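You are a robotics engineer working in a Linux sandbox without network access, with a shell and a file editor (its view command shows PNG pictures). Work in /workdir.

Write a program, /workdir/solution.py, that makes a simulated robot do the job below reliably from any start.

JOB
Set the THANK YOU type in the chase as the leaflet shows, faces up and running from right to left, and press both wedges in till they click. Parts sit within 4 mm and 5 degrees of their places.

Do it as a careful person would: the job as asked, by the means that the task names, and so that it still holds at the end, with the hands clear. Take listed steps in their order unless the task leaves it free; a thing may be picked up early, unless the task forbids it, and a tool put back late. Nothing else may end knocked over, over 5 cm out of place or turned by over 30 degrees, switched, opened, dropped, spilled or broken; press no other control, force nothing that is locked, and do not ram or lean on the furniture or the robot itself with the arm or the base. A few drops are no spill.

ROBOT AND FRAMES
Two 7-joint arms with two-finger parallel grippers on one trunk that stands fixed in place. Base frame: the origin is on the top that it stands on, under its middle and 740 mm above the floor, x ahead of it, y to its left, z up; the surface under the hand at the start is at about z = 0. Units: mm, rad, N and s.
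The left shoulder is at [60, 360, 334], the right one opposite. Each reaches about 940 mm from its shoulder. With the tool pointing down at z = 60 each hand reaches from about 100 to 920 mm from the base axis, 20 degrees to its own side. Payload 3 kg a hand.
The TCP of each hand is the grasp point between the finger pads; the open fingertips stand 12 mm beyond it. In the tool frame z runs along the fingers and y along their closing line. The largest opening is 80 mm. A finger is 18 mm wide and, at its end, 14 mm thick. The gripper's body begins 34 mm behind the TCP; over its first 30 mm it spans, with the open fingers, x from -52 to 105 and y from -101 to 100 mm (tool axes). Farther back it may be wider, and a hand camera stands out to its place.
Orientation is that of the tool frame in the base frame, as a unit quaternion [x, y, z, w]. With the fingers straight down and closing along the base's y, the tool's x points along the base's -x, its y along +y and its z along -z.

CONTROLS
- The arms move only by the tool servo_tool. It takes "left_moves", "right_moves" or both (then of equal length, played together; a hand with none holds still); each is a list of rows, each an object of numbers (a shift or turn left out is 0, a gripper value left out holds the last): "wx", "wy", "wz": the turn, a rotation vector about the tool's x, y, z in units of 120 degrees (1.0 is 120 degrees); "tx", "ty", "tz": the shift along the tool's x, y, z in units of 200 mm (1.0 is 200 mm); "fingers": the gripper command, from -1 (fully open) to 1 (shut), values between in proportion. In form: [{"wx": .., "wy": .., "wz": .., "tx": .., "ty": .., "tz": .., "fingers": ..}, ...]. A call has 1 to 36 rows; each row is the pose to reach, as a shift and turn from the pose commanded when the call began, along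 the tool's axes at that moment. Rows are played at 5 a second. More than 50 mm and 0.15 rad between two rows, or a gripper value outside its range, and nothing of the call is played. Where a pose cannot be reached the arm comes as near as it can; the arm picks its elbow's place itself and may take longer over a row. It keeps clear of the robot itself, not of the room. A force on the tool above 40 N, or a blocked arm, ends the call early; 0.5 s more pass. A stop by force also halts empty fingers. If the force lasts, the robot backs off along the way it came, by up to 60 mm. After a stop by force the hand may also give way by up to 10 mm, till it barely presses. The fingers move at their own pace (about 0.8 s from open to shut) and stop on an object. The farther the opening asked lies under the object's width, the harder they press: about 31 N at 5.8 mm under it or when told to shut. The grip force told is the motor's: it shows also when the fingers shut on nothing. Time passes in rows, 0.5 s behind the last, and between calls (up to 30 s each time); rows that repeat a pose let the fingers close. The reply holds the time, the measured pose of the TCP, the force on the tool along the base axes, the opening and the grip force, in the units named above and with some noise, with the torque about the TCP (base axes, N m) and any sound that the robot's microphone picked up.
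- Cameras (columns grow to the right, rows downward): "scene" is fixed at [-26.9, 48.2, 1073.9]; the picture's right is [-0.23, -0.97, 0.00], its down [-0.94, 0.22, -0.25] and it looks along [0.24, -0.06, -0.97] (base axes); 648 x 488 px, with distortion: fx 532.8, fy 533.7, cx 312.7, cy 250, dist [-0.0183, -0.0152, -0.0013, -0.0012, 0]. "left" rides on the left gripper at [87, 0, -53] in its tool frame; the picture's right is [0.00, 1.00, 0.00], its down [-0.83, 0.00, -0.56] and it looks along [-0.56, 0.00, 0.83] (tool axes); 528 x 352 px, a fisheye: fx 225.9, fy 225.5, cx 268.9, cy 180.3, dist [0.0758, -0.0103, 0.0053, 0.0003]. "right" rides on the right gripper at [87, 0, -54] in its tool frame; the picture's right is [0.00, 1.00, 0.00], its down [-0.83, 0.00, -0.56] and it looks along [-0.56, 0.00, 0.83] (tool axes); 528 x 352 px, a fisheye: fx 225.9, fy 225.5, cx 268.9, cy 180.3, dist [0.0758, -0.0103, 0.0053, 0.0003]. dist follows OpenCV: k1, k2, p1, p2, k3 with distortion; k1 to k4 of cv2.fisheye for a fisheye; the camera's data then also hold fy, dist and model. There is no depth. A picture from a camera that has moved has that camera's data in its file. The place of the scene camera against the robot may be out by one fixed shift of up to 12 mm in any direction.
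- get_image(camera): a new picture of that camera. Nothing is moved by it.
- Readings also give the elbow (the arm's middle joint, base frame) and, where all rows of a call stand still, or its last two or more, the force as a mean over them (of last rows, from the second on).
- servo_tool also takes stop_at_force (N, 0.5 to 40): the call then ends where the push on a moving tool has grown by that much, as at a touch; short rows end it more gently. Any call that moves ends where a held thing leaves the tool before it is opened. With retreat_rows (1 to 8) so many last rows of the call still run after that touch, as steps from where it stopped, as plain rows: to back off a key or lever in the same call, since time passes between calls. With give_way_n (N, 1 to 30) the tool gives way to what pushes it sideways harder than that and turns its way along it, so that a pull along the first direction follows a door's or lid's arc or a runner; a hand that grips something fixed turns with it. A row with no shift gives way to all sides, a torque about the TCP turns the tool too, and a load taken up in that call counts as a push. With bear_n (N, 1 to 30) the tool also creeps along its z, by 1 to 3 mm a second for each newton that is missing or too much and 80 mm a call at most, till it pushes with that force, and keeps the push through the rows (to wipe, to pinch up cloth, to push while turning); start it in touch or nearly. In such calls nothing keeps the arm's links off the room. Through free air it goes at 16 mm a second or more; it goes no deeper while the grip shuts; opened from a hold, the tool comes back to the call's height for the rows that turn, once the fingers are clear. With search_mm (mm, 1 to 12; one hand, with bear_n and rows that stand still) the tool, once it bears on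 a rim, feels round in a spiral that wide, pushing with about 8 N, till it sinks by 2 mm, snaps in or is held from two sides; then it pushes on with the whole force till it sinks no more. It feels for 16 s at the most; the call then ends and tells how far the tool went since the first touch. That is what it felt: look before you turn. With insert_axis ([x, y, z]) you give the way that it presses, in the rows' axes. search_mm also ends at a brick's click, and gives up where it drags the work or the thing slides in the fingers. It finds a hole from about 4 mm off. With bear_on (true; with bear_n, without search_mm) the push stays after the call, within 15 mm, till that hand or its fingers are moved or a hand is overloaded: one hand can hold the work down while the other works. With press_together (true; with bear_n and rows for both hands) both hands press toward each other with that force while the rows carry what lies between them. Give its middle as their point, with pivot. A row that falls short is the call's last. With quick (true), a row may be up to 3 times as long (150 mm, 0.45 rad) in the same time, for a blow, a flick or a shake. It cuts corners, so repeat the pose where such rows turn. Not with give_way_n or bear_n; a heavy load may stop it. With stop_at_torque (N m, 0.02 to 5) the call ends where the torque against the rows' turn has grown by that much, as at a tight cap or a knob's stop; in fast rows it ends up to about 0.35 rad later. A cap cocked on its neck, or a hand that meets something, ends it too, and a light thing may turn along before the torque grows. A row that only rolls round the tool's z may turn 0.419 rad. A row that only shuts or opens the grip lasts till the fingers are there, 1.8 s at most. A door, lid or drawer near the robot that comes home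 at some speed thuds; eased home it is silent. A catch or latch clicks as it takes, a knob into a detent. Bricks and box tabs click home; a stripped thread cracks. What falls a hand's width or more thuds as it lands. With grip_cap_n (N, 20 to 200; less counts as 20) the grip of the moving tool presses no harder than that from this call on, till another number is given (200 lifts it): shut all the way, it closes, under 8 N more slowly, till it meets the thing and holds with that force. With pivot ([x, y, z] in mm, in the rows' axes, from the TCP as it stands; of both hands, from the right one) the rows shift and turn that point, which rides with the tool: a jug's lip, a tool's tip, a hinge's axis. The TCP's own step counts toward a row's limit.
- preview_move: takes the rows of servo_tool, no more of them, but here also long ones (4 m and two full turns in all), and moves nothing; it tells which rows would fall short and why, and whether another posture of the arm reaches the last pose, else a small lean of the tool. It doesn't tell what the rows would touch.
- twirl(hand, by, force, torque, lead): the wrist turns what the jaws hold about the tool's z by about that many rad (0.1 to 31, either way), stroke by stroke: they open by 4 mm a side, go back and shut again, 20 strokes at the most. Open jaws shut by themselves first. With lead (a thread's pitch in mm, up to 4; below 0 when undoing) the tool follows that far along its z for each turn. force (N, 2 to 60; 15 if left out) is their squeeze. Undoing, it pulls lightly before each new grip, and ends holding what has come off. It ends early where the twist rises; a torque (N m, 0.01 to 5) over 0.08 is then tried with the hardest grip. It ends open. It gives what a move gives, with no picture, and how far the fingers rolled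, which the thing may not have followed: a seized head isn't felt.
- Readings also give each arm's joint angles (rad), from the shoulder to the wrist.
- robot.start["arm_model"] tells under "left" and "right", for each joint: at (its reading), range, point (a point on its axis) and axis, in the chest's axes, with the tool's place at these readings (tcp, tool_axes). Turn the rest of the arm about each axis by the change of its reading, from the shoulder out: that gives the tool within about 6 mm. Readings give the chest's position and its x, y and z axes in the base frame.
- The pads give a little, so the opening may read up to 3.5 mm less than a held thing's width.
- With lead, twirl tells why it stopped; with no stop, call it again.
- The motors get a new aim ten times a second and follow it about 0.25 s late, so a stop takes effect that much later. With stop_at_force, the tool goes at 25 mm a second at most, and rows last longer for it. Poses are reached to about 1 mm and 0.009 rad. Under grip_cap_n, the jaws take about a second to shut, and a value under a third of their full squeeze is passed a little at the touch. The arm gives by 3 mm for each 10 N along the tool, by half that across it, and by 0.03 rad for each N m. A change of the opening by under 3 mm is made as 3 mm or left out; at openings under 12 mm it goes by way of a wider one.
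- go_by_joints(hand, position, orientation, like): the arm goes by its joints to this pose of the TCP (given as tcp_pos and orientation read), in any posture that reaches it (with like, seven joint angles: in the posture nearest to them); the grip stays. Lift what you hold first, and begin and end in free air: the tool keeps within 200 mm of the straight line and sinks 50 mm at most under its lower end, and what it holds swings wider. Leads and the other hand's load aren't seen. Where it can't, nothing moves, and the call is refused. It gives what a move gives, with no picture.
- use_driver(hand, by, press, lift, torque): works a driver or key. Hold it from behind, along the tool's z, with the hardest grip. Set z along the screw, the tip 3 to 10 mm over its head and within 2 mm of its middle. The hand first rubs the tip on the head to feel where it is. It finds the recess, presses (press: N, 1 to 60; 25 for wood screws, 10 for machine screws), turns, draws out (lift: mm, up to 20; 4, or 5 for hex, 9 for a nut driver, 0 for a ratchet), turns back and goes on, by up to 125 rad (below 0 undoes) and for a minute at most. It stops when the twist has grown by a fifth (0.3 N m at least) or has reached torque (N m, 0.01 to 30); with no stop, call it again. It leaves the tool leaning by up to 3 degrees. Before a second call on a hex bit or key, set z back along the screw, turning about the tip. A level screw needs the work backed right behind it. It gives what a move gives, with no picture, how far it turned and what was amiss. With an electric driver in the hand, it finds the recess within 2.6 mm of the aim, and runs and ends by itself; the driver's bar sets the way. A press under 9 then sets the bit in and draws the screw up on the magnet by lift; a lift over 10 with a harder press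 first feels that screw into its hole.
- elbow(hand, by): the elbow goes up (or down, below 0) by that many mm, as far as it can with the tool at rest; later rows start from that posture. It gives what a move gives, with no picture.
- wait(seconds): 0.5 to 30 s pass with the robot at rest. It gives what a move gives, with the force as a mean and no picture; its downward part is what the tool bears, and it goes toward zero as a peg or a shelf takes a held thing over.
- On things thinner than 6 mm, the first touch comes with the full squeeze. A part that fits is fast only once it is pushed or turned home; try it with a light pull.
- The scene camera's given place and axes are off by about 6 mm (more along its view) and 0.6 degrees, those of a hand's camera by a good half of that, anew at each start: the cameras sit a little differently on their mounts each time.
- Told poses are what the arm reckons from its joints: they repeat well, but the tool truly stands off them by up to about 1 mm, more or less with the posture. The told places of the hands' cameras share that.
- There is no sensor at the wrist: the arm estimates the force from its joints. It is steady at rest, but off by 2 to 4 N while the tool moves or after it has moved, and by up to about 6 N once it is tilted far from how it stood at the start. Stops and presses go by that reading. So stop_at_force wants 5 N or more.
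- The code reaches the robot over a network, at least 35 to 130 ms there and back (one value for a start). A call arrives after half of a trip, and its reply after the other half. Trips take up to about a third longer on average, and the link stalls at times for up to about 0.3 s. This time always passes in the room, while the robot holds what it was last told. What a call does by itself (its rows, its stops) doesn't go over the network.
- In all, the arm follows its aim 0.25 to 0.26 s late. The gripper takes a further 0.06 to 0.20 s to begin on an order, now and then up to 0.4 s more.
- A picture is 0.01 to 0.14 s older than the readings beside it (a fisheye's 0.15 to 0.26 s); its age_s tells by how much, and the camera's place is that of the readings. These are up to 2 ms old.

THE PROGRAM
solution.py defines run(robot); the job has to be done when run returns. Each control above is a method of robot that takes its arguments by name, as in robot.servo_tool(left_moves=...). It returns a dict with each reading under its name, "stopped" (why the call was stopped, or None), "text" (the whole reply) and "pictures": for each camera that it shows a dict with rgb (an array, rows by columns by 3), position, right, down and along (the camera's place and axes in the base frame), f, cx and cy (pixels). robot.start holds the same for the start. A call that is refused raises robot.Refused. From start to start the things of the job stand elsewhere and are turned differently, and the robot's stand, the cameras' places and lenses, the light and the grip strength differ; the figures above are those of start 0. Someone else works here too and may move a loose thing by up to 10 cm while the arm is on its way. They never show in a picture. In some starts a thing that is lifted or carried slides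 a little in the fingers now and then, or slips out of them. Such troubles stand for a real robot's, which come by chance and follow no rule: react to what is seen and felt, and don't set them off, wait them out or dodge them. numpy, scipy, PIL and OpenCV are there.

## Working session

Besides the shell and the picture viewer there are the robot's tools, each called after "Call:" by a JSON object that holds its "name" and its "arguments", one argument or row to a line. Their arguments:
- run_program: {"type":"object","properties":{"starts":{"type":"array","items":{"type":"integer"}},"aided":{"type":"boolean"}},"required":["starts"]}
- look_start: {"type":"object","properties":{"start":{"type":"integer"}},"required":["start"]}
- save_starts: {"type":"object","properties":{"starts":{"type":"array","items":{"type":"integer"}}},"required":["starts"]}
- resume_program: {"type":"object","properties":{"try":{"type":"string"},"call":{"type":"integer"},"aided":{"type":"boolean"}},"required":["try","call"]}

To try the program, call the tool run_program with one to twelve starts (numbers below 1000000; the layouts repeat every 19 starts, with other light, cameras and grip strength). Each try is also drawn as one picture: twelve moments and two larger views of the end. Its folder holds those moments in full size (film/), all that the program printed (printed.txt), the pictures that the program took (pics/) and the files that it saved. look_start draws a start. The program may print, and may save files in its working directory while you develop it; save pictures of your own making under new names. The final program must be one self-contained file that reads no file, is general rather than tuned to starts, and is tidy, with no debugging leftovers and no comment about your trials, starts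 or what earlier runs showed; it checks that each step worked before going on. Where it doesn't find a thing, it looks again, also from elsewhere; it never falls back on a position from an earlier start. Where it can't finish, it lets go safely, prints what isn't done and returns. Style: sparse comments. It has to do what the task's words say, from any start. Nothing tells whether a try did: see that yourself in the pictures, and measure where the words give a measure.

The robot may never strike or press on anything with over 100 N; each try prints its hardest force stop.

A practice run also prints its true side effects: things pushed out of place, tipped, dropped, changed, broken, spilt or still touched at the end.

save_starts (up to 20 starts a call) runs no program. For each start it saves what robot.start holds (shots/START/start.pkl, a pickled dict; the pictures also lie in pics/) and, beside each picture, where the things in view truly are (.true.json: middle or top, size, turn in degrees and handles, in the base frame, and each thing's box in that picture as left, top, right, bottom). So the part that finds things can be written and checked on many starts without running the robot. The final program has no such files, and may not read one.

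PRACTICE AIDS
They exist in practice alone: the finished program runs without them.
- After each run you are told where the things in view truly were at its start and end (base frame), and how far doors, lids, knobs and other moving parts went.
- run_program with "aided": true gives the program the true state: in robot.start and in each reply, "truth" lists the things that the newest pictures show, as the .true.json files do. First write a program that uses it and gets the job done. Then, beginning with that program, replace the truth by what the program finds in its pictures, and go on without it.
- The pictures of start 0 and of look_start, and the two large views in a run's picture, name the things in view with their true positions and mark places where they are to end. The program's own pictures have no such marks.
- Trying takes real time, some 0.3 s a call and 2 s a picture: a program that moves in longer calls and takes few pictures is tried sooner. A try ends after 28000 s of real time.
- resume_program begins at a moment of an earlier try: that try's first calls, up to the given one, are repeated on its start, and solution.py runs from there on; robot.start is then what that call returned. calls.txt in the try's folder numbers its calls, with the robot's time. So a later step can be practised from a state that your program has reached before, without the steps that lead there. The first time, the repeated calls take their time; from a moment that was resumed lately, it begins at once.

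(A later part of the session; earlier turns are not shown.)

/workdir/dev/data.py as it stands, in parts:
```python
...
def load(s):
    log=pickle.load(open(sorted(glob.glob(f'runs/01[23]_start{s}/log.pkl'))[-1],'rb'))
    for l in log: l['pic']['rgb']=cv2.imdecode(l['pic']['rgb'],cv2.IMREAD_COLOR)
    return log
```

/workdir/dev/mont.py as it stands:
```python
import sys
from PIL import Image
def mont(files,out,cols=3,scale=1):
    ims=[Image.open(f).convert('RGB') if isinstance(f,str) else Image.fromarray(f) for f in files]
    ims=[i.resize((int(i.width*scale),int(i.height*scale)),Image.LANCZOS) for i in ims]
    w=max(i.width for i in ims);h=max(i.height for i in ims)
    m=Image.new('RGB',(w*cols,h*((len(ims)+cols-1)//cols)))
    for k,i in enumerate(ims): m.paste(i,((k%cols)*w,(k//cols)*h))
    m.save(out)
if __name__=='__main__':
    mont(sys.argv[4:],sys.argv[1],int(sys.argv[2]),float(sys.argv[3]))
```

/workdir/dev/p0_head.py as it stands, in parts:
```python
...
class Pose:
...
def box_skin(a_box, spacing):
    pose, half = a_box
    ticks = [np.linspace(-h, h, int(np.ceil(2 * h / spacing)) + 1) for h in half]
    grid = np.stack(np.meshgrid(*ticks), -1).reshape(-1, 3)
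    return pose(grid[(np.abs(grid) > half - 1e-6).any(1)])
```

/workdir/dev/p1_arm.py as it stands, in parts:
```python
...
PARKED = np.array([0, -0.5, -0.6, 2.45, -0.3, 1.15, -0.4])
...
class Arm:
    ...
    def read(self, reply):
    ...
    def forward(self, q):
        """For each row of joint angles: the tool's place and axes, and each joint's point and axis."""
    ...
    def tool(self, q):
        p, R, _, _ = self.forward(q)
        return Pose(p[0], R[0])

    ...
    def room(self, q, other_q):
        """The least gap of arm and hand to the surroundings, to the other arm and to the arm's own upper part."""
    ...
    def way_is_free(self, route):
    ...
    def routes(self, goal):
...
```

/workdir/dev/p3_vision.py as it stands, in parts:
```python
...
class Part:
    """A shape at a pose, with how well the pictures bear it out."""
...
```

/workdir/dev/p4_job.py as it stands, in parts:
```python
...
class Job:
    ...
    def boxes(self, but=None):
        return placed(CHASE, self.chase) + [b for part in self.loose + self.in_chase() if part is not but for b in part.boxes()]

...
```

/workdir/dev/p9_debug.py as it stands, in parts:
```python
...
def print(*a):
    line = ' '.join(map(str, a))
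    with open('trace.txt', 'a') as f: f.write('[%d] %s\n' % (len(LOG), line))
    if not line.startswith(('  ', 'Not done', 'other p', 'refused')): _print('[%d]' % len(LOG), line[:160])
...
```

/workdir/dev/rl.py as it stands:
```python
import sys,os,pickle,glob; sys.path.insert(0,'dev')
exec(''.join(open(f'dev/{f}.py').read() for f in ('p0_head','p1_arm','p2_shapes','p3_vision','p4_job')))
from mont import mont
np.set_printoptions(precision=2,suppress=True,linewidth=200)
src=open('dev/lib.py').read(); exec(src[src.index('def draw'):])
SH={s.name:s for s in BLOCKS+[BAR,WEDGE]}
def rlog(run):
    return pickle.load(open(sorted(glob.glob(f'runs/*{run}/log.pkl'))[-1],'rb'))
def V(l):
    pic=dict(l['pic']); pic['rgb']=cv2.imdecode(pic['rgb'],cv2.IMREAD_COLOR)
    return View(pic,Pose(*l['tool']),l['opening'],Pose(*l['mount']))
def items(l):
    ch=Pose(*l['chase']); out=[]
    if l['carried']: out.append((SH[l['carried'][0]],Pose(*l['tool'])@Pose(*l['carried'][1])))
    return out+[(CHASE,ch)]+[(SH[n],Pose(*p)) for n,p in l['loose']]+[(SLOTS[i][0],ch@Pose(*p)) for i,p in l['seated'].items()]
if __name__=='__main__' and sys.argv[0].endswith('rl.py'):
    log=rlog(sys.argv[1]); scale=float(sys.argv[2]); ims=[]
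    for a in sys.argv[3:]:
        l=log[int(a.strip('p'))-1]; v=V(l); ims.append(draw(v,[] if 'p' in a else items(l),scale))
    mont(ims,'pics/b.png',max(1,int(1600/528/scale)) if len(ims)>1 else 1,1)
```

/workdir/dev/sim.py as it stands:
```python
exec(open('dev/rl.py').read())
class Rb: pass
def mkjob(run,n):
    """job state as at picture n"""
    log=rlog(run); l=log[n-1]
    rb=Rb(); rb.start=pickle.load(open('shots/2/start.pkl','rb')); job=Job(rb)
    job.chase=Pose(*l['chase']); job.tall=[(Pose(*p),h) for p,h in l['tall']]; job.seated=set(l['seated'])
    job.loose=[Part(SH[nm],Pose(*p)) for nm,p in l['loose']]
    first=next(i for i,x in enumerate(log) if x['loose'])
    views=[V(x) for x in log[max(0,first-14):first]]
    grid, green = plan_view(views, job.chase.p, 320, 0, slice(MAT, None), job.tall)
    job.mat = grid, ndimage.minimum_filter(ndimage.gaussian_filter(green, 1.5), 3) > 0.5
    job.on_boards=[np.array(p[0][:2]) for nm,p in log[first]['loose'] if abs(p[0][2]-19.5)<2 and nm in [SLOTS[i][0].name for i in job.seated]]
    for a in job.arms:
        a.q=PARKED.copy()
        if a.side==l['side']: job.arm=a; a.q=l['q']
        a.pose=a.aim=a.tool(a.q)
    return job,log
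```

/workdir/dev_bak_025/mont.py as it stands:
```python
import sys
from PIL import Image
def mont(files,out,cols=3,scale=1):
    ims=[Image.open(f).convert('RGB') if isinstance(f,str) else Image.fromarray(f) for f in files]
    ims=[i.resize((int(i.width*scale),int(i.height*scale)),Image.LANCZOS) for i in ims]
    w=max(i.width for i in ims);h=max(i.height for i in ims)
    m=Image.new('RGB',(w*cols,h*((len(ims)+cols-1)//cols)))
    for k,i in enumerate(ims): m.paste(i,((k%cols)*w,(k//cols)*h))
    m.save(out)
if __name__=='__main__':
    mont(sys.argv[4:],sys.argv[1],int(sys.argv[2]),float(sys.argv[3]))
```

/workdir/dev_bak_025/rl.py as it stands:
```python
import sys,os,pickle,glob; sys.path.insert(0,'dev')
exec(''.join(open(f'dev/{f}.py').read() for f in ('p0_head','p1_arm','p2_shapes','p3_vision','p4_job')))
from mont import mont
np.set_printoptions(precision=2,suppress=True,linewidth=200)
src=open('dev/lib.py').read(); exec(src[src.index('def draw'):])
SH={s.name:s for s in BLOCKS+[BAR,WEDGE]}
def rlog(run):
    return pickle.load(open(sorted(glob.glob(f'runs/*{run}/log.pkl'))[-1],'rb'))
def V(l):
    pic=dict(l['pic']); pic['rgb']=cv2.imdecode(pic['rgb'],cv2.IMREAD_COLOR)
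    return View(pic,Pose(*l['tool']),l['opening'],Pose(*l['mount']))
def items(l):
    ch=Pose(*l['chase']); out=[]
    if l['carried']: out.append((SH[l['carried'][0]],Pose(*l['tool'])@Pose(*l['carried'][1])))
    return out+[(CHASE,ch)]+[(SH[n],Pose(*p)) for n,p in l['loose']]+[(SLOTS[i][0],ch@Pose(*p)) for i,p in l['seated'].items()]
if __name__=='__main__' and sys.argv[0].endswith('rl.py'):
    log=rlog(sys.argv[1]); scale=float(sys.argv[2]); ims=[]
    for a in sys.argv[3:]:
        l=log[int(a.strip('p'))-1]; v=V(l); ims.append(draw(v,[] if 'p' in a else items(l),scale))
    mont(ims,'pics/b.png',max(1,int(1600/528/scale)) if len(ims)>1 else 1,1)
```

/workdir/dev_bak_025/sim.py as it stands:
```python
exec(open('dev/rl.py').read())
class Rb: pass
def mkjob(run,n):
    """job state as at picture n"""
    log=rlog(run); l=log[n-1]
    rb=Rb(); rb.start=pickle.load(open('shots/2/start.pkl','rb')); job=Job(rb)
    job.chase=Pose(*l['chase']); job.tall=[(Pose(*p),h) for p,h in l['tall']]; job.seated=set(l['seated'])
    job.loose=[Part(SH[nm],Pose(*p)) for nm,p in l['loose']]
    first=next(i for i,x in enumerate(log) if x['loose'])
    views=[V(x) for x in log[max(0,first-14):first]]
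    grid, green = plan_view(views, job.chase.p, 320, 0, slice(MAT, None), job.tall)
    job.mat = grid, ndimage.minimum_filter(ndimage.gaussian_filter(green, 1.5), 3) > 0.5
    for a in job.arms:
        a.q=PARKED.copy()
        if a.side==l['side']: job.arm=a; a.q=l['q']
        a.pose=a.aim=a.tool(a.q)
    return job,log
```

```bash
cd /workdir; cat runs/028_start36/printed.txt | head -20; awk '{print}' runs/028_start36/calls.txt | sed -n '1,3p'; python3 - <<'E'
calls=[l.rstrip() for l in open('runs/028_start36/calls.txt')]
g=[i for i,c in enumerate(calls) if 'get_image' in c]
print(len(g))
for c in calls[g[131]:g[138]+1]: print(c[:250])
import pickle,numpy as np
np.set_printoptions(precision=2,suppress=True,linewidth=200)
log=pickle.load(open('runs/028_start36/log.pkl','rb'))
for i in range(103,147):
    l=log[i]; print(i+1,l['side'],l['tool'][0].round(),l['q'].round(2),[(n,p[0].round().tolist()) for n,p in l['loose']])
print(log[135]['tall'])
E
```

```text
[66] Setback: the heart slipped out
[136] no look from there: stopped (left hand): the force on the tool passed its limit at 51 N (the readings are from after the stop); the commanded pose is now the me
[143] Setback: the wedge was not found
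[170] end: seated 14 clicked 2 time 1182 cpu 243
1 1.1 s servo_tool
2 2.7 s servo_tool
3 4.4 s go_by_joints
170
458 927.5 s get_image
459 929.6 s go_by_joints
460 930.0 s get_image
461 931.3 s go_by_joints
462 931.7 s get_image
463 937.0 s go_by_joints
464 938.7 s go_by_joints
465 941.4 s go_by_joints
466 941.9 s get_image
467 944.5 s go_by_joints
468 944.9 s get_image
469 954.7 s go_by_joints
470 957.0 s go_by_joints
471 957.9 s go_by_joints
472 960.8 s go_by_joints
473 962.5 s go_by_joints
474 965.0 s go_by_joints
475 965.4 s get_image
476 966.7 s go_by_joints
477 967.1 s get_image
478 971.6 s go_by_joints
479 974.2 s go_by_joints
480 976.1 s go_by_joints
481 976.5 s get_image
104 left [ 178. -135.   84.] [-0.07  0.98  1.17  2.46  0.7   0.13  0.91] [('wedge', [284.0, -288.0, 4.0]), ('wedge', [297.0, -278.0, 16.0])]
105 left [ 313. -269.   85.] [ 0.79  0.76  0.4   1.69 -0.01  0.73 -1.56] [('wedge', [284.0, -288.0, 4.0]), ('wedge', [297.0, -278.0, 16.0]), ('wedge', [148.0, -167.0, 16.0])]
106 left [ 314. -284.   85.] [ 0.96  0.87  0.26  1.41 -0.    1.06 -2.3 ] [('wedge', [284.0, -288.0, 4.0]), ('wedge', [297.0, -278.0, 16.0]), ('wedge', [148.0, -167.0, 16.0])]
107 right [ 269. -348.  170.] [ 0.48 -0.58 -0.53  3.   -0.28  1.11  0.27] [('wedge', [284.0, -288.0, 4.0]), ('wedge', [148.0, -167.0, 16.0])]
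108 right [ 330. -278.  170.] [ 0.5  -0.28 -0.28  2.8   0.03  1.02  0.23] [('wedge', [284.0, -288.0, 4.0]), ('wedge', [148.0, -167.0, 16.0])]
109 right [ 270. -208.  170.] [ 0.52 -0.37 -0.02  2.9   0.23  1.    0.35] [('wedge', [284.0, -288.0, 4.0]), ('wedge', [148.0, -167.0, 16.0])]
110 left [ 313. -271.   86.] [ 0.79  0.76  0.4   1.7  -0.02  0.72 -1.54] [('wedge', [148.0, -167.0, 16.0]), ('wedge', [297.0, -279.0, 16.0]), ('wedge', [284.0, -288.0, 4.0])]
111 left [ 315. -284.   85.] [ 0.94  0.87  0.27  1.41 -0.01  1.05 -2.29] [('wedge', [148.0, -167.0, 16.0]), ('wedge', [297.0, -279.0, 16.0]), ('wedge', [284.0, -288.0, 4.0])]
112 right [ 270. -349.  169.] [ 0.48 -0.58 -0.53  3.   -0.28  1.1   0.27] [('wedge', [148.0, -167.0, 16.0]), ('wedge', [284.0, -288.0, 4.0])]
113 right [ 330. -280.  170.] [ 0.5  -0.29 -0.28  2.8   0.03  1.02  0.23] [('wedge', [148.0, -167.0, 16.0]), ('wedge', [284.0, -288.0, 4.0])]
114 right [ 271. -209.  170.] [ 0.53 -0.37 -0.03  2.9   0.22  1.    0.35] [('wedge', [148.0, -167.0, 16.0]), ('wedge', [284.0, -288.0, 4.0])]
115 left [ 313. -270.   86.] [ 0.79  0.76  0.4   1.7  -0.02  0.72 -1.54] [('wedge', [148.0, -167.0, 16.0]), ('wedge', [297.0, -279.0, 16.0]), ('wedge', [284.0, -288.0, 4.0])]
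116 left [ 315. -284.   86.] [ 0.94  0.87  0.27  1.41 -0.01  1.05 -2.28] [('wedge', [148.0, -167.0, 16.0]), ('wedge', [297.0, -279.0, 16.0]), ('wedge', [284.0, -288.0, 4.0])]
117 right [ 270. -350.  170.] [ 0.48 -0.58 -0.54  3.   -0.28  1.11  0.27] [('wedge', [148.0, -167.0, 16.0]), ('wedge', [284.0, -288.0, 4.0])]
118 right [ 331. -279.  170.] [ 0.51 -0.28 -0.28  2.8   0.02  1.02  0.24] [('wedge', [148.0, -167.0, 16.0]), ('wedge', [284.0, -288.0, 4.0])]
119 right [ 270. -210.  170.] [ 0.52 -0.38 -0.02  2.9   0.23  1.    0.35] [('wedge', [148.0, -167.0, 16.0]), ('wedge', [284.0, -288.0, 4.0])]
120 left [ 315. -270.   85.] [ 0.79  0.76  0.4   1.7  -0.02  0.72 -1.54] [('wedge', [148.0, -167.0, 16.0]), ('wedge', [297.0, -279.0, 16.0]), ('wedge', [284.0, -288.0, 4.0])]
121 left [ 316. -285.   85.] [ 0.95  0.87  0.27  1.41 -0.01  1.06 -2.28] [('wedge', [148.0, -167.0, 16.0]), ('wedge', [297.0, -279.0, 16.0]), ('wedge', [284.0, -288.0, 4.0])]
122 right [ 270. -350.  170.] [ 0.48 -0.59 -0.53  3.   -0.28  1.1   0.27] [('wedge', [148.0, -167.0, 16.0]), ('wedge', [284.0, -288.0, 4.0])]
123 right [ 329. -280.  171.] [ 0.5  -0.29 -0.28  2.8   0.02  1.02  0.23] [('wedge', [148.0, -167.0, 16.0]), ('wedge', [284.0, -288.0, 4.0])]
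124 right [ 271. -210.  170.] [ 0.53 -0.38 -0.03  2.9   0.22  1.    0.35] [('wedge', [148.0, -167.0, 16.0]), ('wedge', [284.0, -288.0, 4.0])]
125 left [ 314. -270.   86.] [ 0.79  0.76  0.4   1.7  -0.02  0.72 -1.54] [('wedge', [148.0, -167.0, 16.0]), ('wedge', [297.0, -279.0, 16.0]), ('wedge', [284.0, -288.0, 4.0])]
126 left [ 315. -284.   86.] [ 0.95  0.86  0.26  1.42 -0.    1.05 -2.28] [('wedge', [148.0, -167.0, 16.0]), ('wedge', [297.0, -279.0, 16.0]), ('wedge', [284.0, -288.0, 4.0])]
127 right [ 270. -350.  170.] [ 0.48 -0.58 -0.53  3.   -0.28  1.1   0.26] [('wedge', [148.0, -167.0, 16.0]), ('wedge', [284.0, -288.0, 4.0])]
128 right [ 330. -279.  170.] [ 0.51 -0.28 -0.28  2.8   0.02  1.02  0.23] [('wedge', [148.0, -167.0, 16.0]), ('wedge', [284.0, -288.0, 4.0])]
129 right [ 270. -210.  170.] [ 0.5  -0.38  0.01  2.91  0.24  1.    0.33] [('wedge', [148.0, -167.0, 16.0]), ('wedge', [284.0, -288.0, 4.0])]
130 left [ 314. -270.   86.] [ 0.79  0.76  0.4   1.7  -0.01  0.72 -1.55] [('wedge', [148.0, -167.0, 16.0]), ('wedge', [297.0, -279.0, 16.0]), ('wedge', [284.0, -288.0, 4.0])]
131 left [ 316. -284.   86.] [ 0.94  0.87  0.27  1.41 -0.01  1.05 -2.28] [('wedge', [148.0, -167.0, 16.0]), ('wedge', [297.0, -279.0, 16.0]), ('wedge', [284.0, -288.0, 4.0])]
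132 right [ 270. -349.  170.] [ 0.48 -0.58 -0.53  3.   -0.28  1.1   0.27] [('wedge', [148.0, -167.0, 16.0]), ('wedge', [284.0, -288.0, 4.0])]
133 right [ 329. -280.  170.] [ 0.5  -0.29 -0.28  2.8   0.02  1.02  0.23] [('wedge', [148.0, -167.0, 16.0]), ('wedge', [284.0, -288.0, 4.0])]
134 right [ 269. -210.  170.] [ 0.53 -0.39 -0.02  2.91  0.22  1.    0.35] [('wedge', [148.0, -167.0, 16.0]), ('wedge', [284.0, -288.0, 4.0])]
135 left [ 315. -270.   85.] [ 0.78  0.77  0.4   1.7  -0.02  0.72 -1.54] [('wedge', [148.0, -167.0, 16.0]), ('wedge', [297.0, -279.0, 16.0]), ('wedge', [284.0, -288.0, 4.0])]
136 left [ 315. -285.   86.] [ 0.95  0.87  0.27  1.41 -0.    1.05 -2.29] [('wedge', [148.0, -167.0, 16.0]), ('wedge', [297.0, -279.0, 16.0]), ('wedge', [284.0, -288.0, 4.0])]
137 right [ 330. -279.  170.] [ 0.24 -0.28  0.    2.8   0.11  1.02  0.16] [('wedge', [148.0, -167.0, 16.0]), ('wedge', [284.0, -288.0, 4.0])]
138 right [ 270. -210.  170.] [ 0.49 -0.38  0.02  2.9   0.24  1.    0.34] [('wedge', [148.0, -167.0, 16.0]), ('wedge', [284.0, -288.0, 4.0])]
139 left [ 313. -270.   85.] [ 0.79  0.76  0.4   1.7  -0.02  0.72 -1.54] [('wedge', [148.0, -167.0, 16.0]), ('wedge', [298.0, -279.0, 16.0]), ('wedge', [284.0, -288.0, 4.0])]
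140 left [ 316. -284.   86.] [ 0.95  0.87  0.26  1.42 -0.    1.05 -2.29] [('wedge', [148.0, -167.0, 16.0]), ('wedge', [298.0, -279.0, 16.0]), ('wedge', [284.0, -288.0, 4.0])]
141 right [ 270. -350.  171.] [ 0.48 -0.58 -0.53  3.   -0.28  1.11  0.26] [('wedge', [148.0, -167.0, 16.0]), ('wedge', [284.0, -288.0, 4.0])]
142 right [ 330. -279.  170.] [ 0.51 -0.28 -0.29  2.8   0.02  1.02  0.23] [('wedge', [148.0, -167.0, 16.0]), ('wedge', [284.0, -288.0, 4.0])]
143 right [ 270. -210.  170.] [ 0.53 -0.38 -0.03  2.9   0.22  1.    0.35] [('wedge', [148.0, -167.0, 16.0]), ('wedge', [284.0, -288.0, 4.0])]
144 right [ 360. -116.  105.] [0.59 0.13 0.04 2.57 0.28 0.77 0.39] [('wedge', [148.0, -167.0, 16.0]), ('wedge', [297.0, -279.0, 16.0]), ('wedge', [284.0, -288.0, 4.0])]
145 right [360. -26. 105.] [ 0.78  0.25 -0.    2.38  0.34  0.8   0.51] [('wedge', [148.0, -167.0, 16.0]), ('wedge', [297.0, -279.0, 16.0]), ('wedge', [284.0, -288.0, 4.0])]
146 right [340. -51. 105.] [ 0.79  0.16  0.08  2.53 -0.29  0.68 -0.46] [('wedge', [148.0, -167.0, 16.0]), ('wedge', [297.0, -279.0, 16.0]), ('wedge', [284.0, -288.0, 4.0])]
147 right [300. -71. 106.] [ 0.7   0.01  0.13  2.82 -0.62  0.26 -1.54] [('wedge', [148.0, -167.0, 16.0]), ('wedge', [297.0, -279.0, 16.0]), ('wedge', [284.0, -288.0, 4.0])]
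[((array([618.15, -74.  , 118.69]), array([[ 0.89,  0.  ,  0.45],
       [ 0.  ,  1.  ,  0.  ],
       [-0.45,  0.  ,  0.89]])), array([ 30. , 212. , 148.5]))]
```

```bash
cd /workdir; cat > dev/t31.py <<'E'
exec(open('dev/sim.py').read())
job,log=mkjob('028_start36',136)
L,R=job.arms
q=np.array([0.6,0.4,-0.,1.8,0.1,1.3,-1.3])
t=L.tool(q); print('stop',t.p,t.R)
print('start',L.tool(L.q).p)
print('parked L',L.tool(PARKED).p,'R',R.tool(PARKED).p)
print('room',L.room(q[None],PARKED))
for i,route in enumerate(L.routes(PARKED)):
    ok=L.way_is_free(route)
    path=np.vstack([np.linspace(a,b,12) for a,b in zip([L.q,*route],route)])
    print(i,ok,[r.round(2) for r in route]); 
    if ok:
        print(L.forward(path)[0].round()); print(L.room(path,PARKED)); break
E
python3 dev/t31.py; python3 dev/rl.py 028_start36 1 105 106 108 136p 137p 139p
```

```text
stop [518.97  24.68 209.57] [[ 0.28  0.9  -0.34]
 [ 0.96 -0.26  0.12]
 [ 0.02 -0.36 -0.93]]
start [ 314.24 -285.48   86.51]
parked L [385.83 613.88 344.07] R [ 385.85 -613.78  344.16]
room [0.39]
0 False [array([ 0.  , -0.5 , -0.6 ,  2.45, -0.3 ,  1.15, -0.4 ])]
1 False [array([ 0.48,  0.14, -0.17,  1.85, -0.15,  1.22, -1.36]), array([ 0.  , -0.5 , -0.6 ,  2.45, -0.3 ,  1.15, -0.4 ])]
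2 True [array([ 0.94,  0.79,  0.28,  1.41,  0.01,  1.13, -2.28]), array([ 0.  , -0.53, -0.56,  2.35, -0.29,  1.28, -0.4 ]), array([ 0.  , -0.5 , -0.6 ,  2.45, -0.3 ,  1.15, -0.4 ])]
[[ 314. -285.   87.]
 [ 314. -286.   91.]
 [ 314. -286.   96.]
 [ 314. -286.  100.]
 [ 314. -286.  105.]
 [ 315. -286.  109.]
 [ 315. -286.  114.]
 [ 314. -286.  118.]
 [ 314. -286.  123.]
 [ 314. -286.  127.]
 [ 314. -286.  132.]
 [ 314. -285.  137.]
 [ 314. -285.  137.]
 [ 405. -225.  173.]
 [ 483. -148.  211.]
 [ 545.  -59.  250.]
 [ 588.   39.  288.]
 [ 611.  143.  323.]
 [ 612.  246.  353.]
 [ 593.  345.  377.]
 [ 557.  434.  393.]
 [ 507.  510.  401.]
 [ 449.  570.  402.]
 [ 386.  614.  394.]
 [ 386.  614.  394.]
 [ 386.  614.  389.]
 [ 386.  614.  385.]
 [ 386.  614.  380.]
 [ 386.  614.  376.]
 [ 387.  614.  371.]
 [ 387.  614.  367.]
 [ 386.  614.  362.]
 [ 386.  614.  358.]
 [ 386.  614.  353.]
 [ 386.  614.  349.]
 [ 386.  614.  344.]]
[ 83.9   83.66  83.52  83.45  83.47  83.56  83.75  84.01  84.35  84.78  85.29  85.87  85.87  96.51  52.19  34.97  33.39  44.6  126.45 215.93 230.9  230.9  230.9  230.9  230.9  230.9  230.9  230.9
 230.9  230.9  230.9  230.9  230.12 228.53 226.95 225.39]
```

View /workdir/pics/b.png

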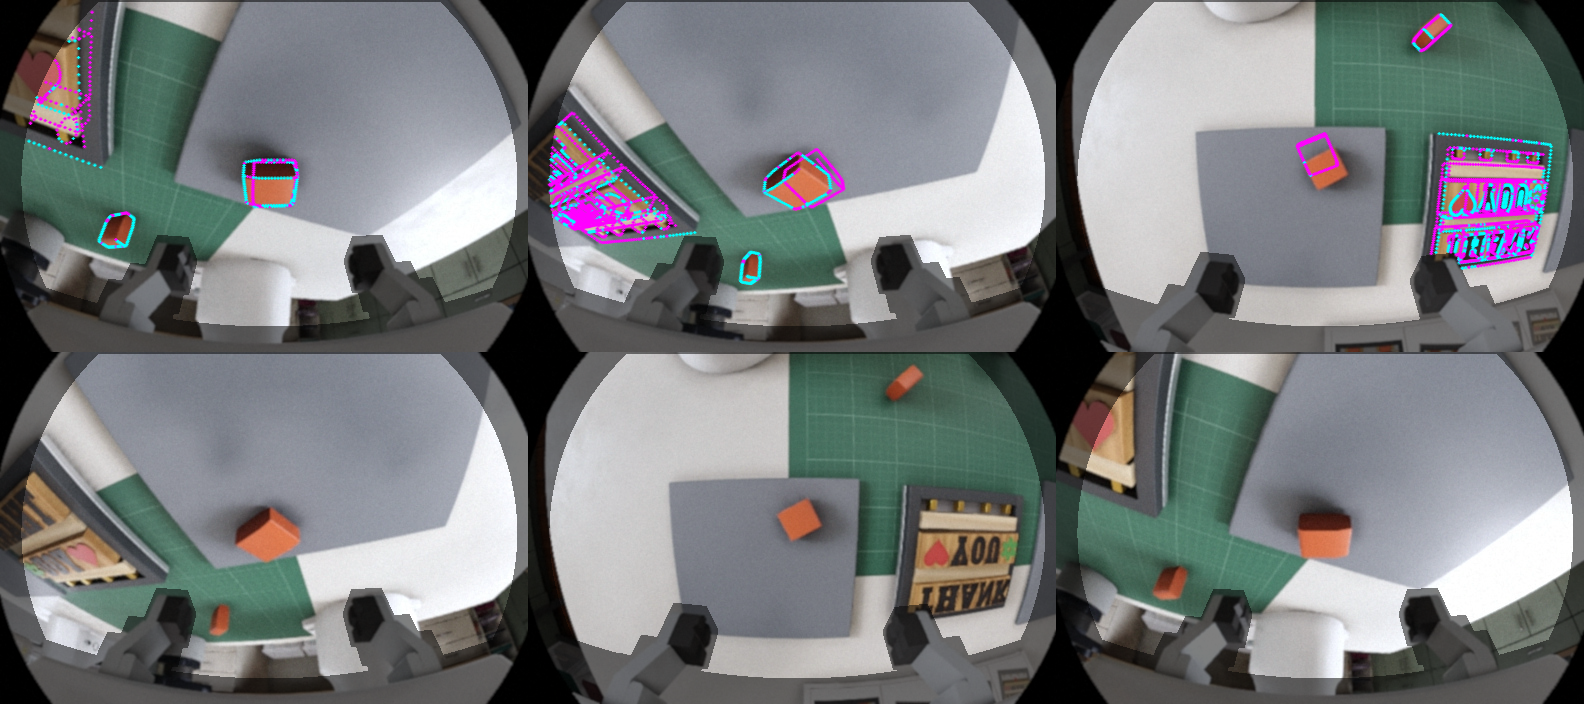

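```bash
cd /workdir; python3 - <<'E'
import pickle,numpy as np,glob
np.set_printoptions(precision=2,suppress=True,linewidth=200)
log=pickle.load(open('runs/028_start36/log.pkl','rb'))
prev=None
for i,l in enumerate(log[:106]):
    w=[p[0].round().tolist() for n,p in l['loose'] if n=='wedge']
    if w!=prev: print(i+1,l['side'],l['tool'][0].round(),w)
    prev=w
print({t['name'] for l in log for t in l['truth']})
for l in log:
    for t in l['truth']:
        if 'leaf' in t['name']: T=t
print(T)
# lowest corner of all listed parts in all runs
import sys; sys.argv=['x']
exec(open('dev/rl.py').read())
for d in sorted(glob.glob('runs/02[78]*/log.pkl')):
    log=pickle.load(open(d,'rb')); seen=set()
    for i,l in enumerate(log):
        for n,p in l['loose']:
            low=box_skin(Part(SH[n],Pose(*p)).boxes()[0],50)[:,2].min()
            k=(n,tuple((p[0]//12).tolist()))
            if (low<-2.5 or p[0][0]>520) and k not in seen:
                seen.add(k)
                T=[t for m in log[max(0,i-8):i+8] for t in m['truth']]
                t=min(T,key=lambda t:np.linalg.norm(p[0]-t['centre']))
                print(d[5:16],i+1,n,p[0].round(),'low %.1f'%low,t['name'],(p[0]-t['centre']).round())
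E
```

```text
1 right [380.  60. 290.] []
25 right [353. 260.  92.] [[280.0, -229.0, 16.0], [297.0, -280.0, 16.0]]
97 left [ 355. -320.   81.] [[280.0, -229.0, 16.0], [297.0, -278.0, 16.0]]
102 left [ 272. -245.   86.] [[279.0, -228.0, 16.0], [284.0, -288.0, 4.0], [297.0, -278.0, 16.0]]
103 left [ 301. -236.   80.] [[284.0, -288.0, 4.0], [279.0, -227.0, 16.0], [297.0, -278.0, 16.0]]
104 left [ 178. -135.   84.] [[284.0, -288.0, 4.0], [297.0, -278.0, 16.0]]
105 left [ 313. -269.   85.] [[284.0, -288.0, 4.0], [297.0, -278.0, 16.0], [148.0, -167.0, 16.0]]
{'letter y block', 'letter a block', 'flower ornament', 'type chase', 'spacer bar', 'type board', 'letter u block', 'type leaflet', 'locking wedge', 'letter n block', 'heart ornament', 'letter h block', 'letter t block', 'furniture board', 'letter k block', 'letter o block'}
{'name': 'type leaflet', 'centre': [628.0, -63.0, 133.0], 'size': [420.0, 193.0, 265.0], 'yaw': -92.0, 'tilt': 0, 'foot_top_z': [0.0, 265.0]}
027_start17 25 Y [475. 123.  14.] low -4.8 letter h block [-1.  1. -5.]
027_start21 123 wedge [ 239. -295.   11.] low -2.7 locking wedge [ 0. -0. -1.]
027_start33 25 O [432. 196.  13.] low -3.1 letter n block [-2.  1. -3.]
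027_start33 63 bar [ 185. -536.    8.] low -3.3 spacer bar [ 2.  0. -1.]
027_start34 42 Y [487. 165.  13.] low -3.0 letter y block [ 1.  1. -2.]
027_start34 138 O [471.  52.  11.] low -2.5 letter o block [ 2.  1. -2.]
027_start34 162 wedge [ 244. -229.   12.] low -2.7 locking wedge [ 0. -0. -1.]
027_start34 194 O [423.  62.  12.] low -2.5 letter o block [ 0.  1. -1.]
028_start22 25 wedge [ 238. -380.   11.] low -2.7 locking wedge [ 1. -1. -1.]
028_start26 25 bar [ 603. -281.    9.] low -6.4 spacer bar [167.  -0.  -7.]
028_start26 25 bar [ 638. -267.   21.] low 7.8 spacer bar [202.  14.   5.]
028_start28 25 wedge [ 296. -488.   12.] low -3.6 locking wedge [-0.  1.  0.]
028_start33 25 bar [ 327. -526.   14.] low -2.7 spacer bar [-0.  1. -1.]
028_start34 42 Y [487. 165.  13.] low -3.5 letter y block [ 1.  1. -2.]
028_start34 66 O [471.  51.  11.] low -3.7 letter o block [ 2.  0. -2.]
028_start36 102 wedge [ 284. -288.    4.] low -8.9 locking wedge [-13. -10. -12.]
```

```bash
cd /workdir; grep -v "chase \[" runs/028_start26/trace.txt | awk -F'[][]' '$2>=84 && $2<=96' | cut -c1-220; echo; grep -v "chase \[" runs/028_start23/trace.txt | awk -F'[][]' '$2>=86 && $2<=104' | cut -c1-220;  python3 dev/rl.py 028_start26 1 86 87 86p 87p
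```

```text
[84]       in hand [ 0.1 -1.  -0.4 -0.1 -0.3  0. ] 1.00 0.35
[84]       seat [-0.6  0.2  0. ] None [-3.1  2.1 -0.6]
[85]       sits flower [-1.1  0.3 -0.2 -1.1  0.5  0.4] 0.83 0.63 0.70
[87]     seen bar [ 637.7 -267.3   21. ] yaw 17 tilt 90 0.59 0.41  2 | true type leaflet [  27.7 -197.3 -112. ] yaw -90 tilt 0
[87]     bar set 14.0 
[87] Setback: there is no way to take the bar
[88] no look from there: no free way for the right arm
[88] no look from there: no free way for the right arm
[94]     seen bar [ 367.5 -416.3   14.6] yaw -18 tilt 0 0.96 0.74 rival 0.69 2 | true spacer bar [-0.5  0.7 -1.4] yaw 162 tilt 0
[94]     bar set 1.8 
[95]       pre-grasp [-0.1 -0.3 -0.1] 1.00 0.38
[96]       in hand [-1.   0.3 -2.2  0.   0.8 -0. ] 0.98 0.58
[96]       seat [-0.3  1.  -0.1] None [-1.3  3.4 -1.9]

[86]     seen wedge [ 275.  -224.7   16.2] yaw -119 tilt 88 0.82 0.80 rival 0.93 2 | true locking wedge [ 0.  -0.7  0.2] yaw 59 tilt 90
[86]     wedge set 14.0 move
[87]       pre-grasp [ 0.2  0.9 -0.4] 0.99 0.85
[88]       in hand [-0.4  0.4  0.7 -0.  -0.3  0. ] 1.00 0.94
[88]       put down [ 0.4  0.1 -0.1] None
[90]     seen wedge [ 258.7 -310.4   16.1] yaw 23 tilt 89 0.90 0.86 rival 0.90 2 | true locking wedge [-0.3 -0.4  0.1] yaw -156 tilt 90
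[90]     wedge set 14.0 move
[91]       pre-grasp [0.8 1.1 1.1] 0.98 0.93
[91] Setback: the fingers met something on the way to the wedge
[93]     seen wedge [ 258.6 -310.6   16. ] yaw 23 tilt 89 0.89 0.82 rival 0.93 2 | true locking wedge [-0.4 -0.6 -0. ] yaw -156 tilt 90
[93]     wedge set 14.0 move
[94]       pre-grasp [ 0.1 -0.1  0.5] 0.94 0.81
[95]       in hand [-0.2 -0.2  0.3 -0.1  0.2  0.1] 0.98 0.95
[95]       put down [ 0.5  0.1 -0.2] None
[97]     seen wedge [ 181.3 -167.1    8.1] yaw -44 tilt 90 0.81 0.78 rival 0.88 2 | true locking wedge [ 0.3 -1.1  0.1] yaw 135 tilt 90
[97]     wedge set 14.0 move
[98]       pre-grasp [ 0.6  1.4 -0.4] 1.00 0.87
[98] Setback: the fingers met something on the way to the wedge
[102]       sits T [-0.  -0.1  0.6 -1.1 -0.4  0.2] 0.80 0.55 0.85
[102]       sits H [-0.1  0.4  0.8  0.2  0.5 -0.2] 0.79 0.51 0.81
[102]       sits A [-0.   0.1  1.  -1.2  0.5 -0. ] 0.80 0.53 0.85
[102]       sits N [ 0.1  0.3  1.  -1.3 -0.2 -0.1] 0.73 0.56 0.82
[102]       sits K [ 0.1  1.3  0.  -0.4  0.6  0. ] 0.74 0.60 0.81
[102]       sits bar [ 0.2  0.  -0.   0.8  0.  -0.2] 1.00 0.75 0.70
[102]       sits heart [-0.1  0.3  1.  -0.  -0.3  0.3] 0.80 0.59 0.70
[102]       sits Y [-0.1  0.4  0.3 -0.5  0.  -0.2] 0.85 0.48 0.88
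[102]       sits O [ 0.1  0.4  0.8 -0.  -0.8 -0.4] 0.76 0.56 0.85
[102]       sits U [ 0.1  0.4  0.8 -0.7  0.1  0.2] 0.73 0.54 0.86
[102]       sits flower [-0.1  1.   0.5  0.4  0.1 -0.2] 0.81 0.60 0.70
[102]       sits bar [-1.7 -0.2  0.7  0.2 -1.9  0. ] 0.98 0.73 0.70
[102]       sits wedge [-0. -0.  0.  0.  0.  0.] -1.00 0.00 0.70
[102]   audit [0, 1, 2, 3, 4, 5, 6, 7, 8, 9, 10, 11] wedge(434,215) wedge(181,-167)
[104]     seen wedge [ 181.7 -167.2    8. ] yaw -44 tilt 90 0.82 0.73 rival 0.89 2 | true locking wedge [ 0.7 -1.2  0. ] yaw 135 tilt 90
[104]     wedge set 14.0 move
```

View /workdir/pics/b.png

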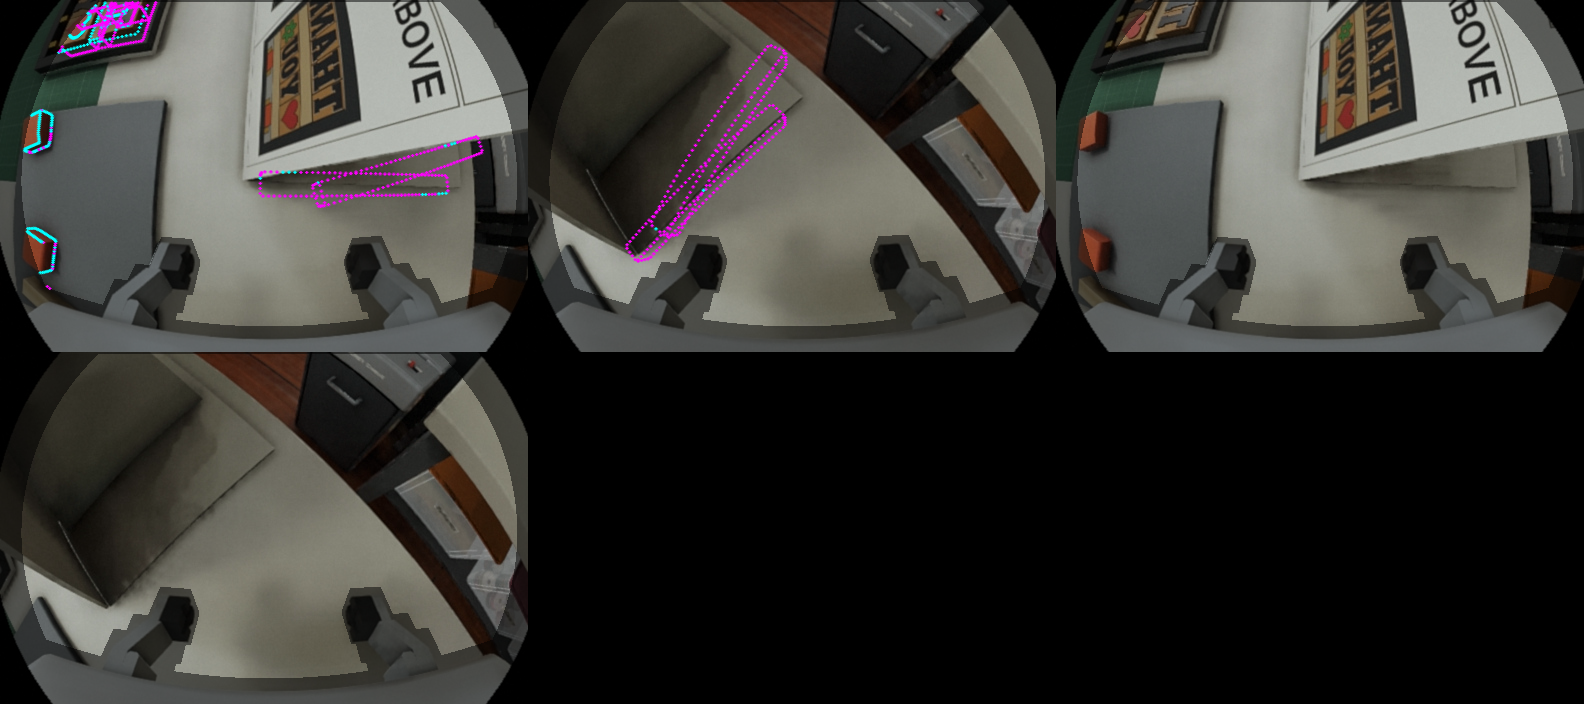

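```bash
cd /workdir; grep -h "Setback\|no look\|waived\|FORCE" runs/02[678]*/trace.txt | sed 's/^\[[0-9]*\] *//' | sed 's/the [A-Za-z]* slipped/X slipped/' | cut -c1-70 | sort | uniq -c | sort -rn; grep -l "fingers met" runs/*/trace.txt; grep -v "chase \[" runs/028_start37/trace.txt | awk -F'[][]' '$2>=72 && $2<=125' | grep -v "sits" | cut -c1-200
```

```text
     16 Setback: the bar is not where it was
      9 Setback: there is no way to take the wedge
      8 Setback: stopped (left hand): the held thing left the tool; the comman
      7 Setback: there is no way to take the bar
      6 Setback: X slipped out
      5 no look from there: no free way for the right arm
      5 Setback: stopped (right hand): the held thing left the tool; the comma
      3 Setback: no free way for the right arm
      2 Setback: the fingers met something on the way to the wedge
      2 Setback: the K did not go down into its place
      1 waived: the bar lies askew in the fingers
      1 waived: the bar is not where it was
      1 no look from there: stopped (left hand): the force on the tool passed 
      1 Setback: the wedge was not found
      1 Setback: the bar lies askew in the fingers
      1 Setback: the T did not go down into its place
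runs/023_start13/trace.txt
runs/025_start4/trace.txt
runs/028_start23/trace.txt
[73]     seen N [400.9  92.5  19.5] yaw 113 tilt 0 0.73 0.52 rival 0.85 2 | true letter n block [-0.1 -0.5 -0.5] yaw 113 tilt 0
[73]     N set 0.5 
[74]       pre-grasp [-0.3 -0.1 -0. ] 0.74 0.56
[74] other posture [ 0.4  0.3  0.4  2.5 -0.3  0.4 -2.1] [ 1.   0.4  0.   2.3 -0.   0.5 -0.5]
[74] Setback: stopped (left hand): the held thing left the tool; the commanded pose is now the measured one
[81]   audit [0, 1, 2] heart(299,127) flower(223,127) wedge(262,-423) wedge(228,-468) bar(365,-338) bar(211,-336) Y(435,165) K(133,255) O(337,9) U(223,193) Y(381,-12)
[88]     seen N [442.1  -5.4  19.8] yaw -124 tilt 90 0.81 0.43 rival 0.80 2 | true letter n block [ 1.1 -0.4 -0.2] yaw -125 tilt 90
[88]     N set 14.0 move
[89]       pre-grasp [-1.2  0.3  1. ] 0.97 0.87
[90]       in hand [-0.2 -0.5  0.4  0.1 -0.3 -0.1] 0.98 0.53
[90]       put down [ 0.3 -0.  -0.2] None
[92]     seen Y [ 158.9 -152.3   20. ] yaw 94 tilt 89 0.40 0.54 rival 1.00 2 | true letter n block [-3.1 -0.3 -0. ] yaw -89 tilt 90
[93]     seen N [ 162.  -151.9   20.3] yaw -89 tilt 90 0.80 0.54 rival 0.73 3 | true letter n block [-0.   0.1  0.3] yaw -89 tilt 90
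[93]     N set 14.0 move
[94]       pre-grasp [-0.2 -0.5  1.2] 0.65 0.56
[95]       in hand [ 0.2 -0.3 -0.2 -0.1  0.4  0. ] 0.00 0.78
[95]       put down [ 0.8 -0.7  0.4] stopped in row 19 (left hand): the force on the tool changed by as much as was asked; the commanded pose now lies on the row's line, as far along as the tool got
[97]     seen N [  98.2 -153.3   11.5] yaw 90 tilt 0 0.77 0.64 rival 0.77 2 | true letter n block [ 0.2 -0.3 -0.5] yaw 90 tilt 0
[97]     N set 3.3 
[98]       pre-grasp [-0.1  0.2 -0.1] 0.73 0.60
[99]       in hand [ 0.5  0.1 -0.3  0.   1.1 -0. ] 1.00 0.55
[99]       seat [-0.2  1.  -0.1] None [-0.9  1.6  0.1]
[102]     seen K [135.5 255.2  11.5] yaw 69 tilt 0 0.70 0.52  2 | true letter k block [ 1.5 -0.8 -0.5] yaw 70 tilt 0
[102]     K set 9.0 move
[103]       pre-grasp [-2.   0.5  0. ] 0.72 0.51
[104]       in hand [ 0.3 -0.1 -0.6 -0.1  0.2  0. ] 0.00 0.77
[104]       put down [ 0.  -0.3 -0.2] None
[106]     seen K [ 161.9 -152.8   11.5] yaw 90 tilt 0 0.73 0.49 rival 0.35 2 | true letter k block [-0.1 -0.8 -0.5] yaw 90 tilt 0
[106]     K set 0.7 
[107]       pre-grasp [ 0.1 -0.1 -0.3] 0.78 0.61
[108]       in hand [-0.5  0.  -1.7  0.1 -1.5 -0.1] 1.00 0.58
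[108]       seat [-0.1  1.  -0.1] None [-0.9  1.  -0.2]
[111]     seen bar [ 211.1 -336.4   15.5] yaw 80 tilt 0 0.97 0.87 rival 0.80 2 | true spacer bar [ 0.1 -0.4 -0.5] yaw 80 tilt 0
[111]     bar set 9.0 move
[112]       pre-grasp [-2.1  0.4 -1.7] -0.03 0.15
[112] Setback: the bar is not where it was
[116]   audit [0, 1, 2, 3, 4] heart(301,127) flower(223,127) wedge(262,-423) wedge(228,-468) bar(365,-338) Y(435,165) O(338,9) U(223,193) bar(211,-336)
[118]     seen bar [ 211.  -336.5   15.5] yaw 80 tilt 0 0.96 0.87 rival 0.80 2 | true spacer bar [ 0.  -0.5 -0.5] yaw 80 tilt 0
[118]     bar set 9.0 move
[119]       pre-grasp [ 0.7  0.3 -0.2] 0.96 0.87
[120]       in hand [ 2.1  0.7 -0.6  0.1  0.5 -0.1] 1.00 0.93
[120]       put down [-0.   0.7  1. ] stopped in row 17 (right hand): the force on the tool changed by as much as was asked; the commanded pose now lies on the row's line, as far along as the tool got
[122]     seen bar [ 364.8 -337.5   15.3] yaw 51 tilt 0 0.94 0.89 rival 0.70 2 | true spacer bar [-0.2 -0.5 -0.7] yaw 52 tilt 0
[122]     bar set 1.0 
[123]       pre-grasp [-0.3 -0.1  0. ] 0.96 0.82
[124]       in hand [-0.6  0.  -1.5  0.  -0.3  0. ] 0.69 0.39
[124]       seat [-0.1  1.7 -0.4] None [0.6 3.8 0.6]
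```

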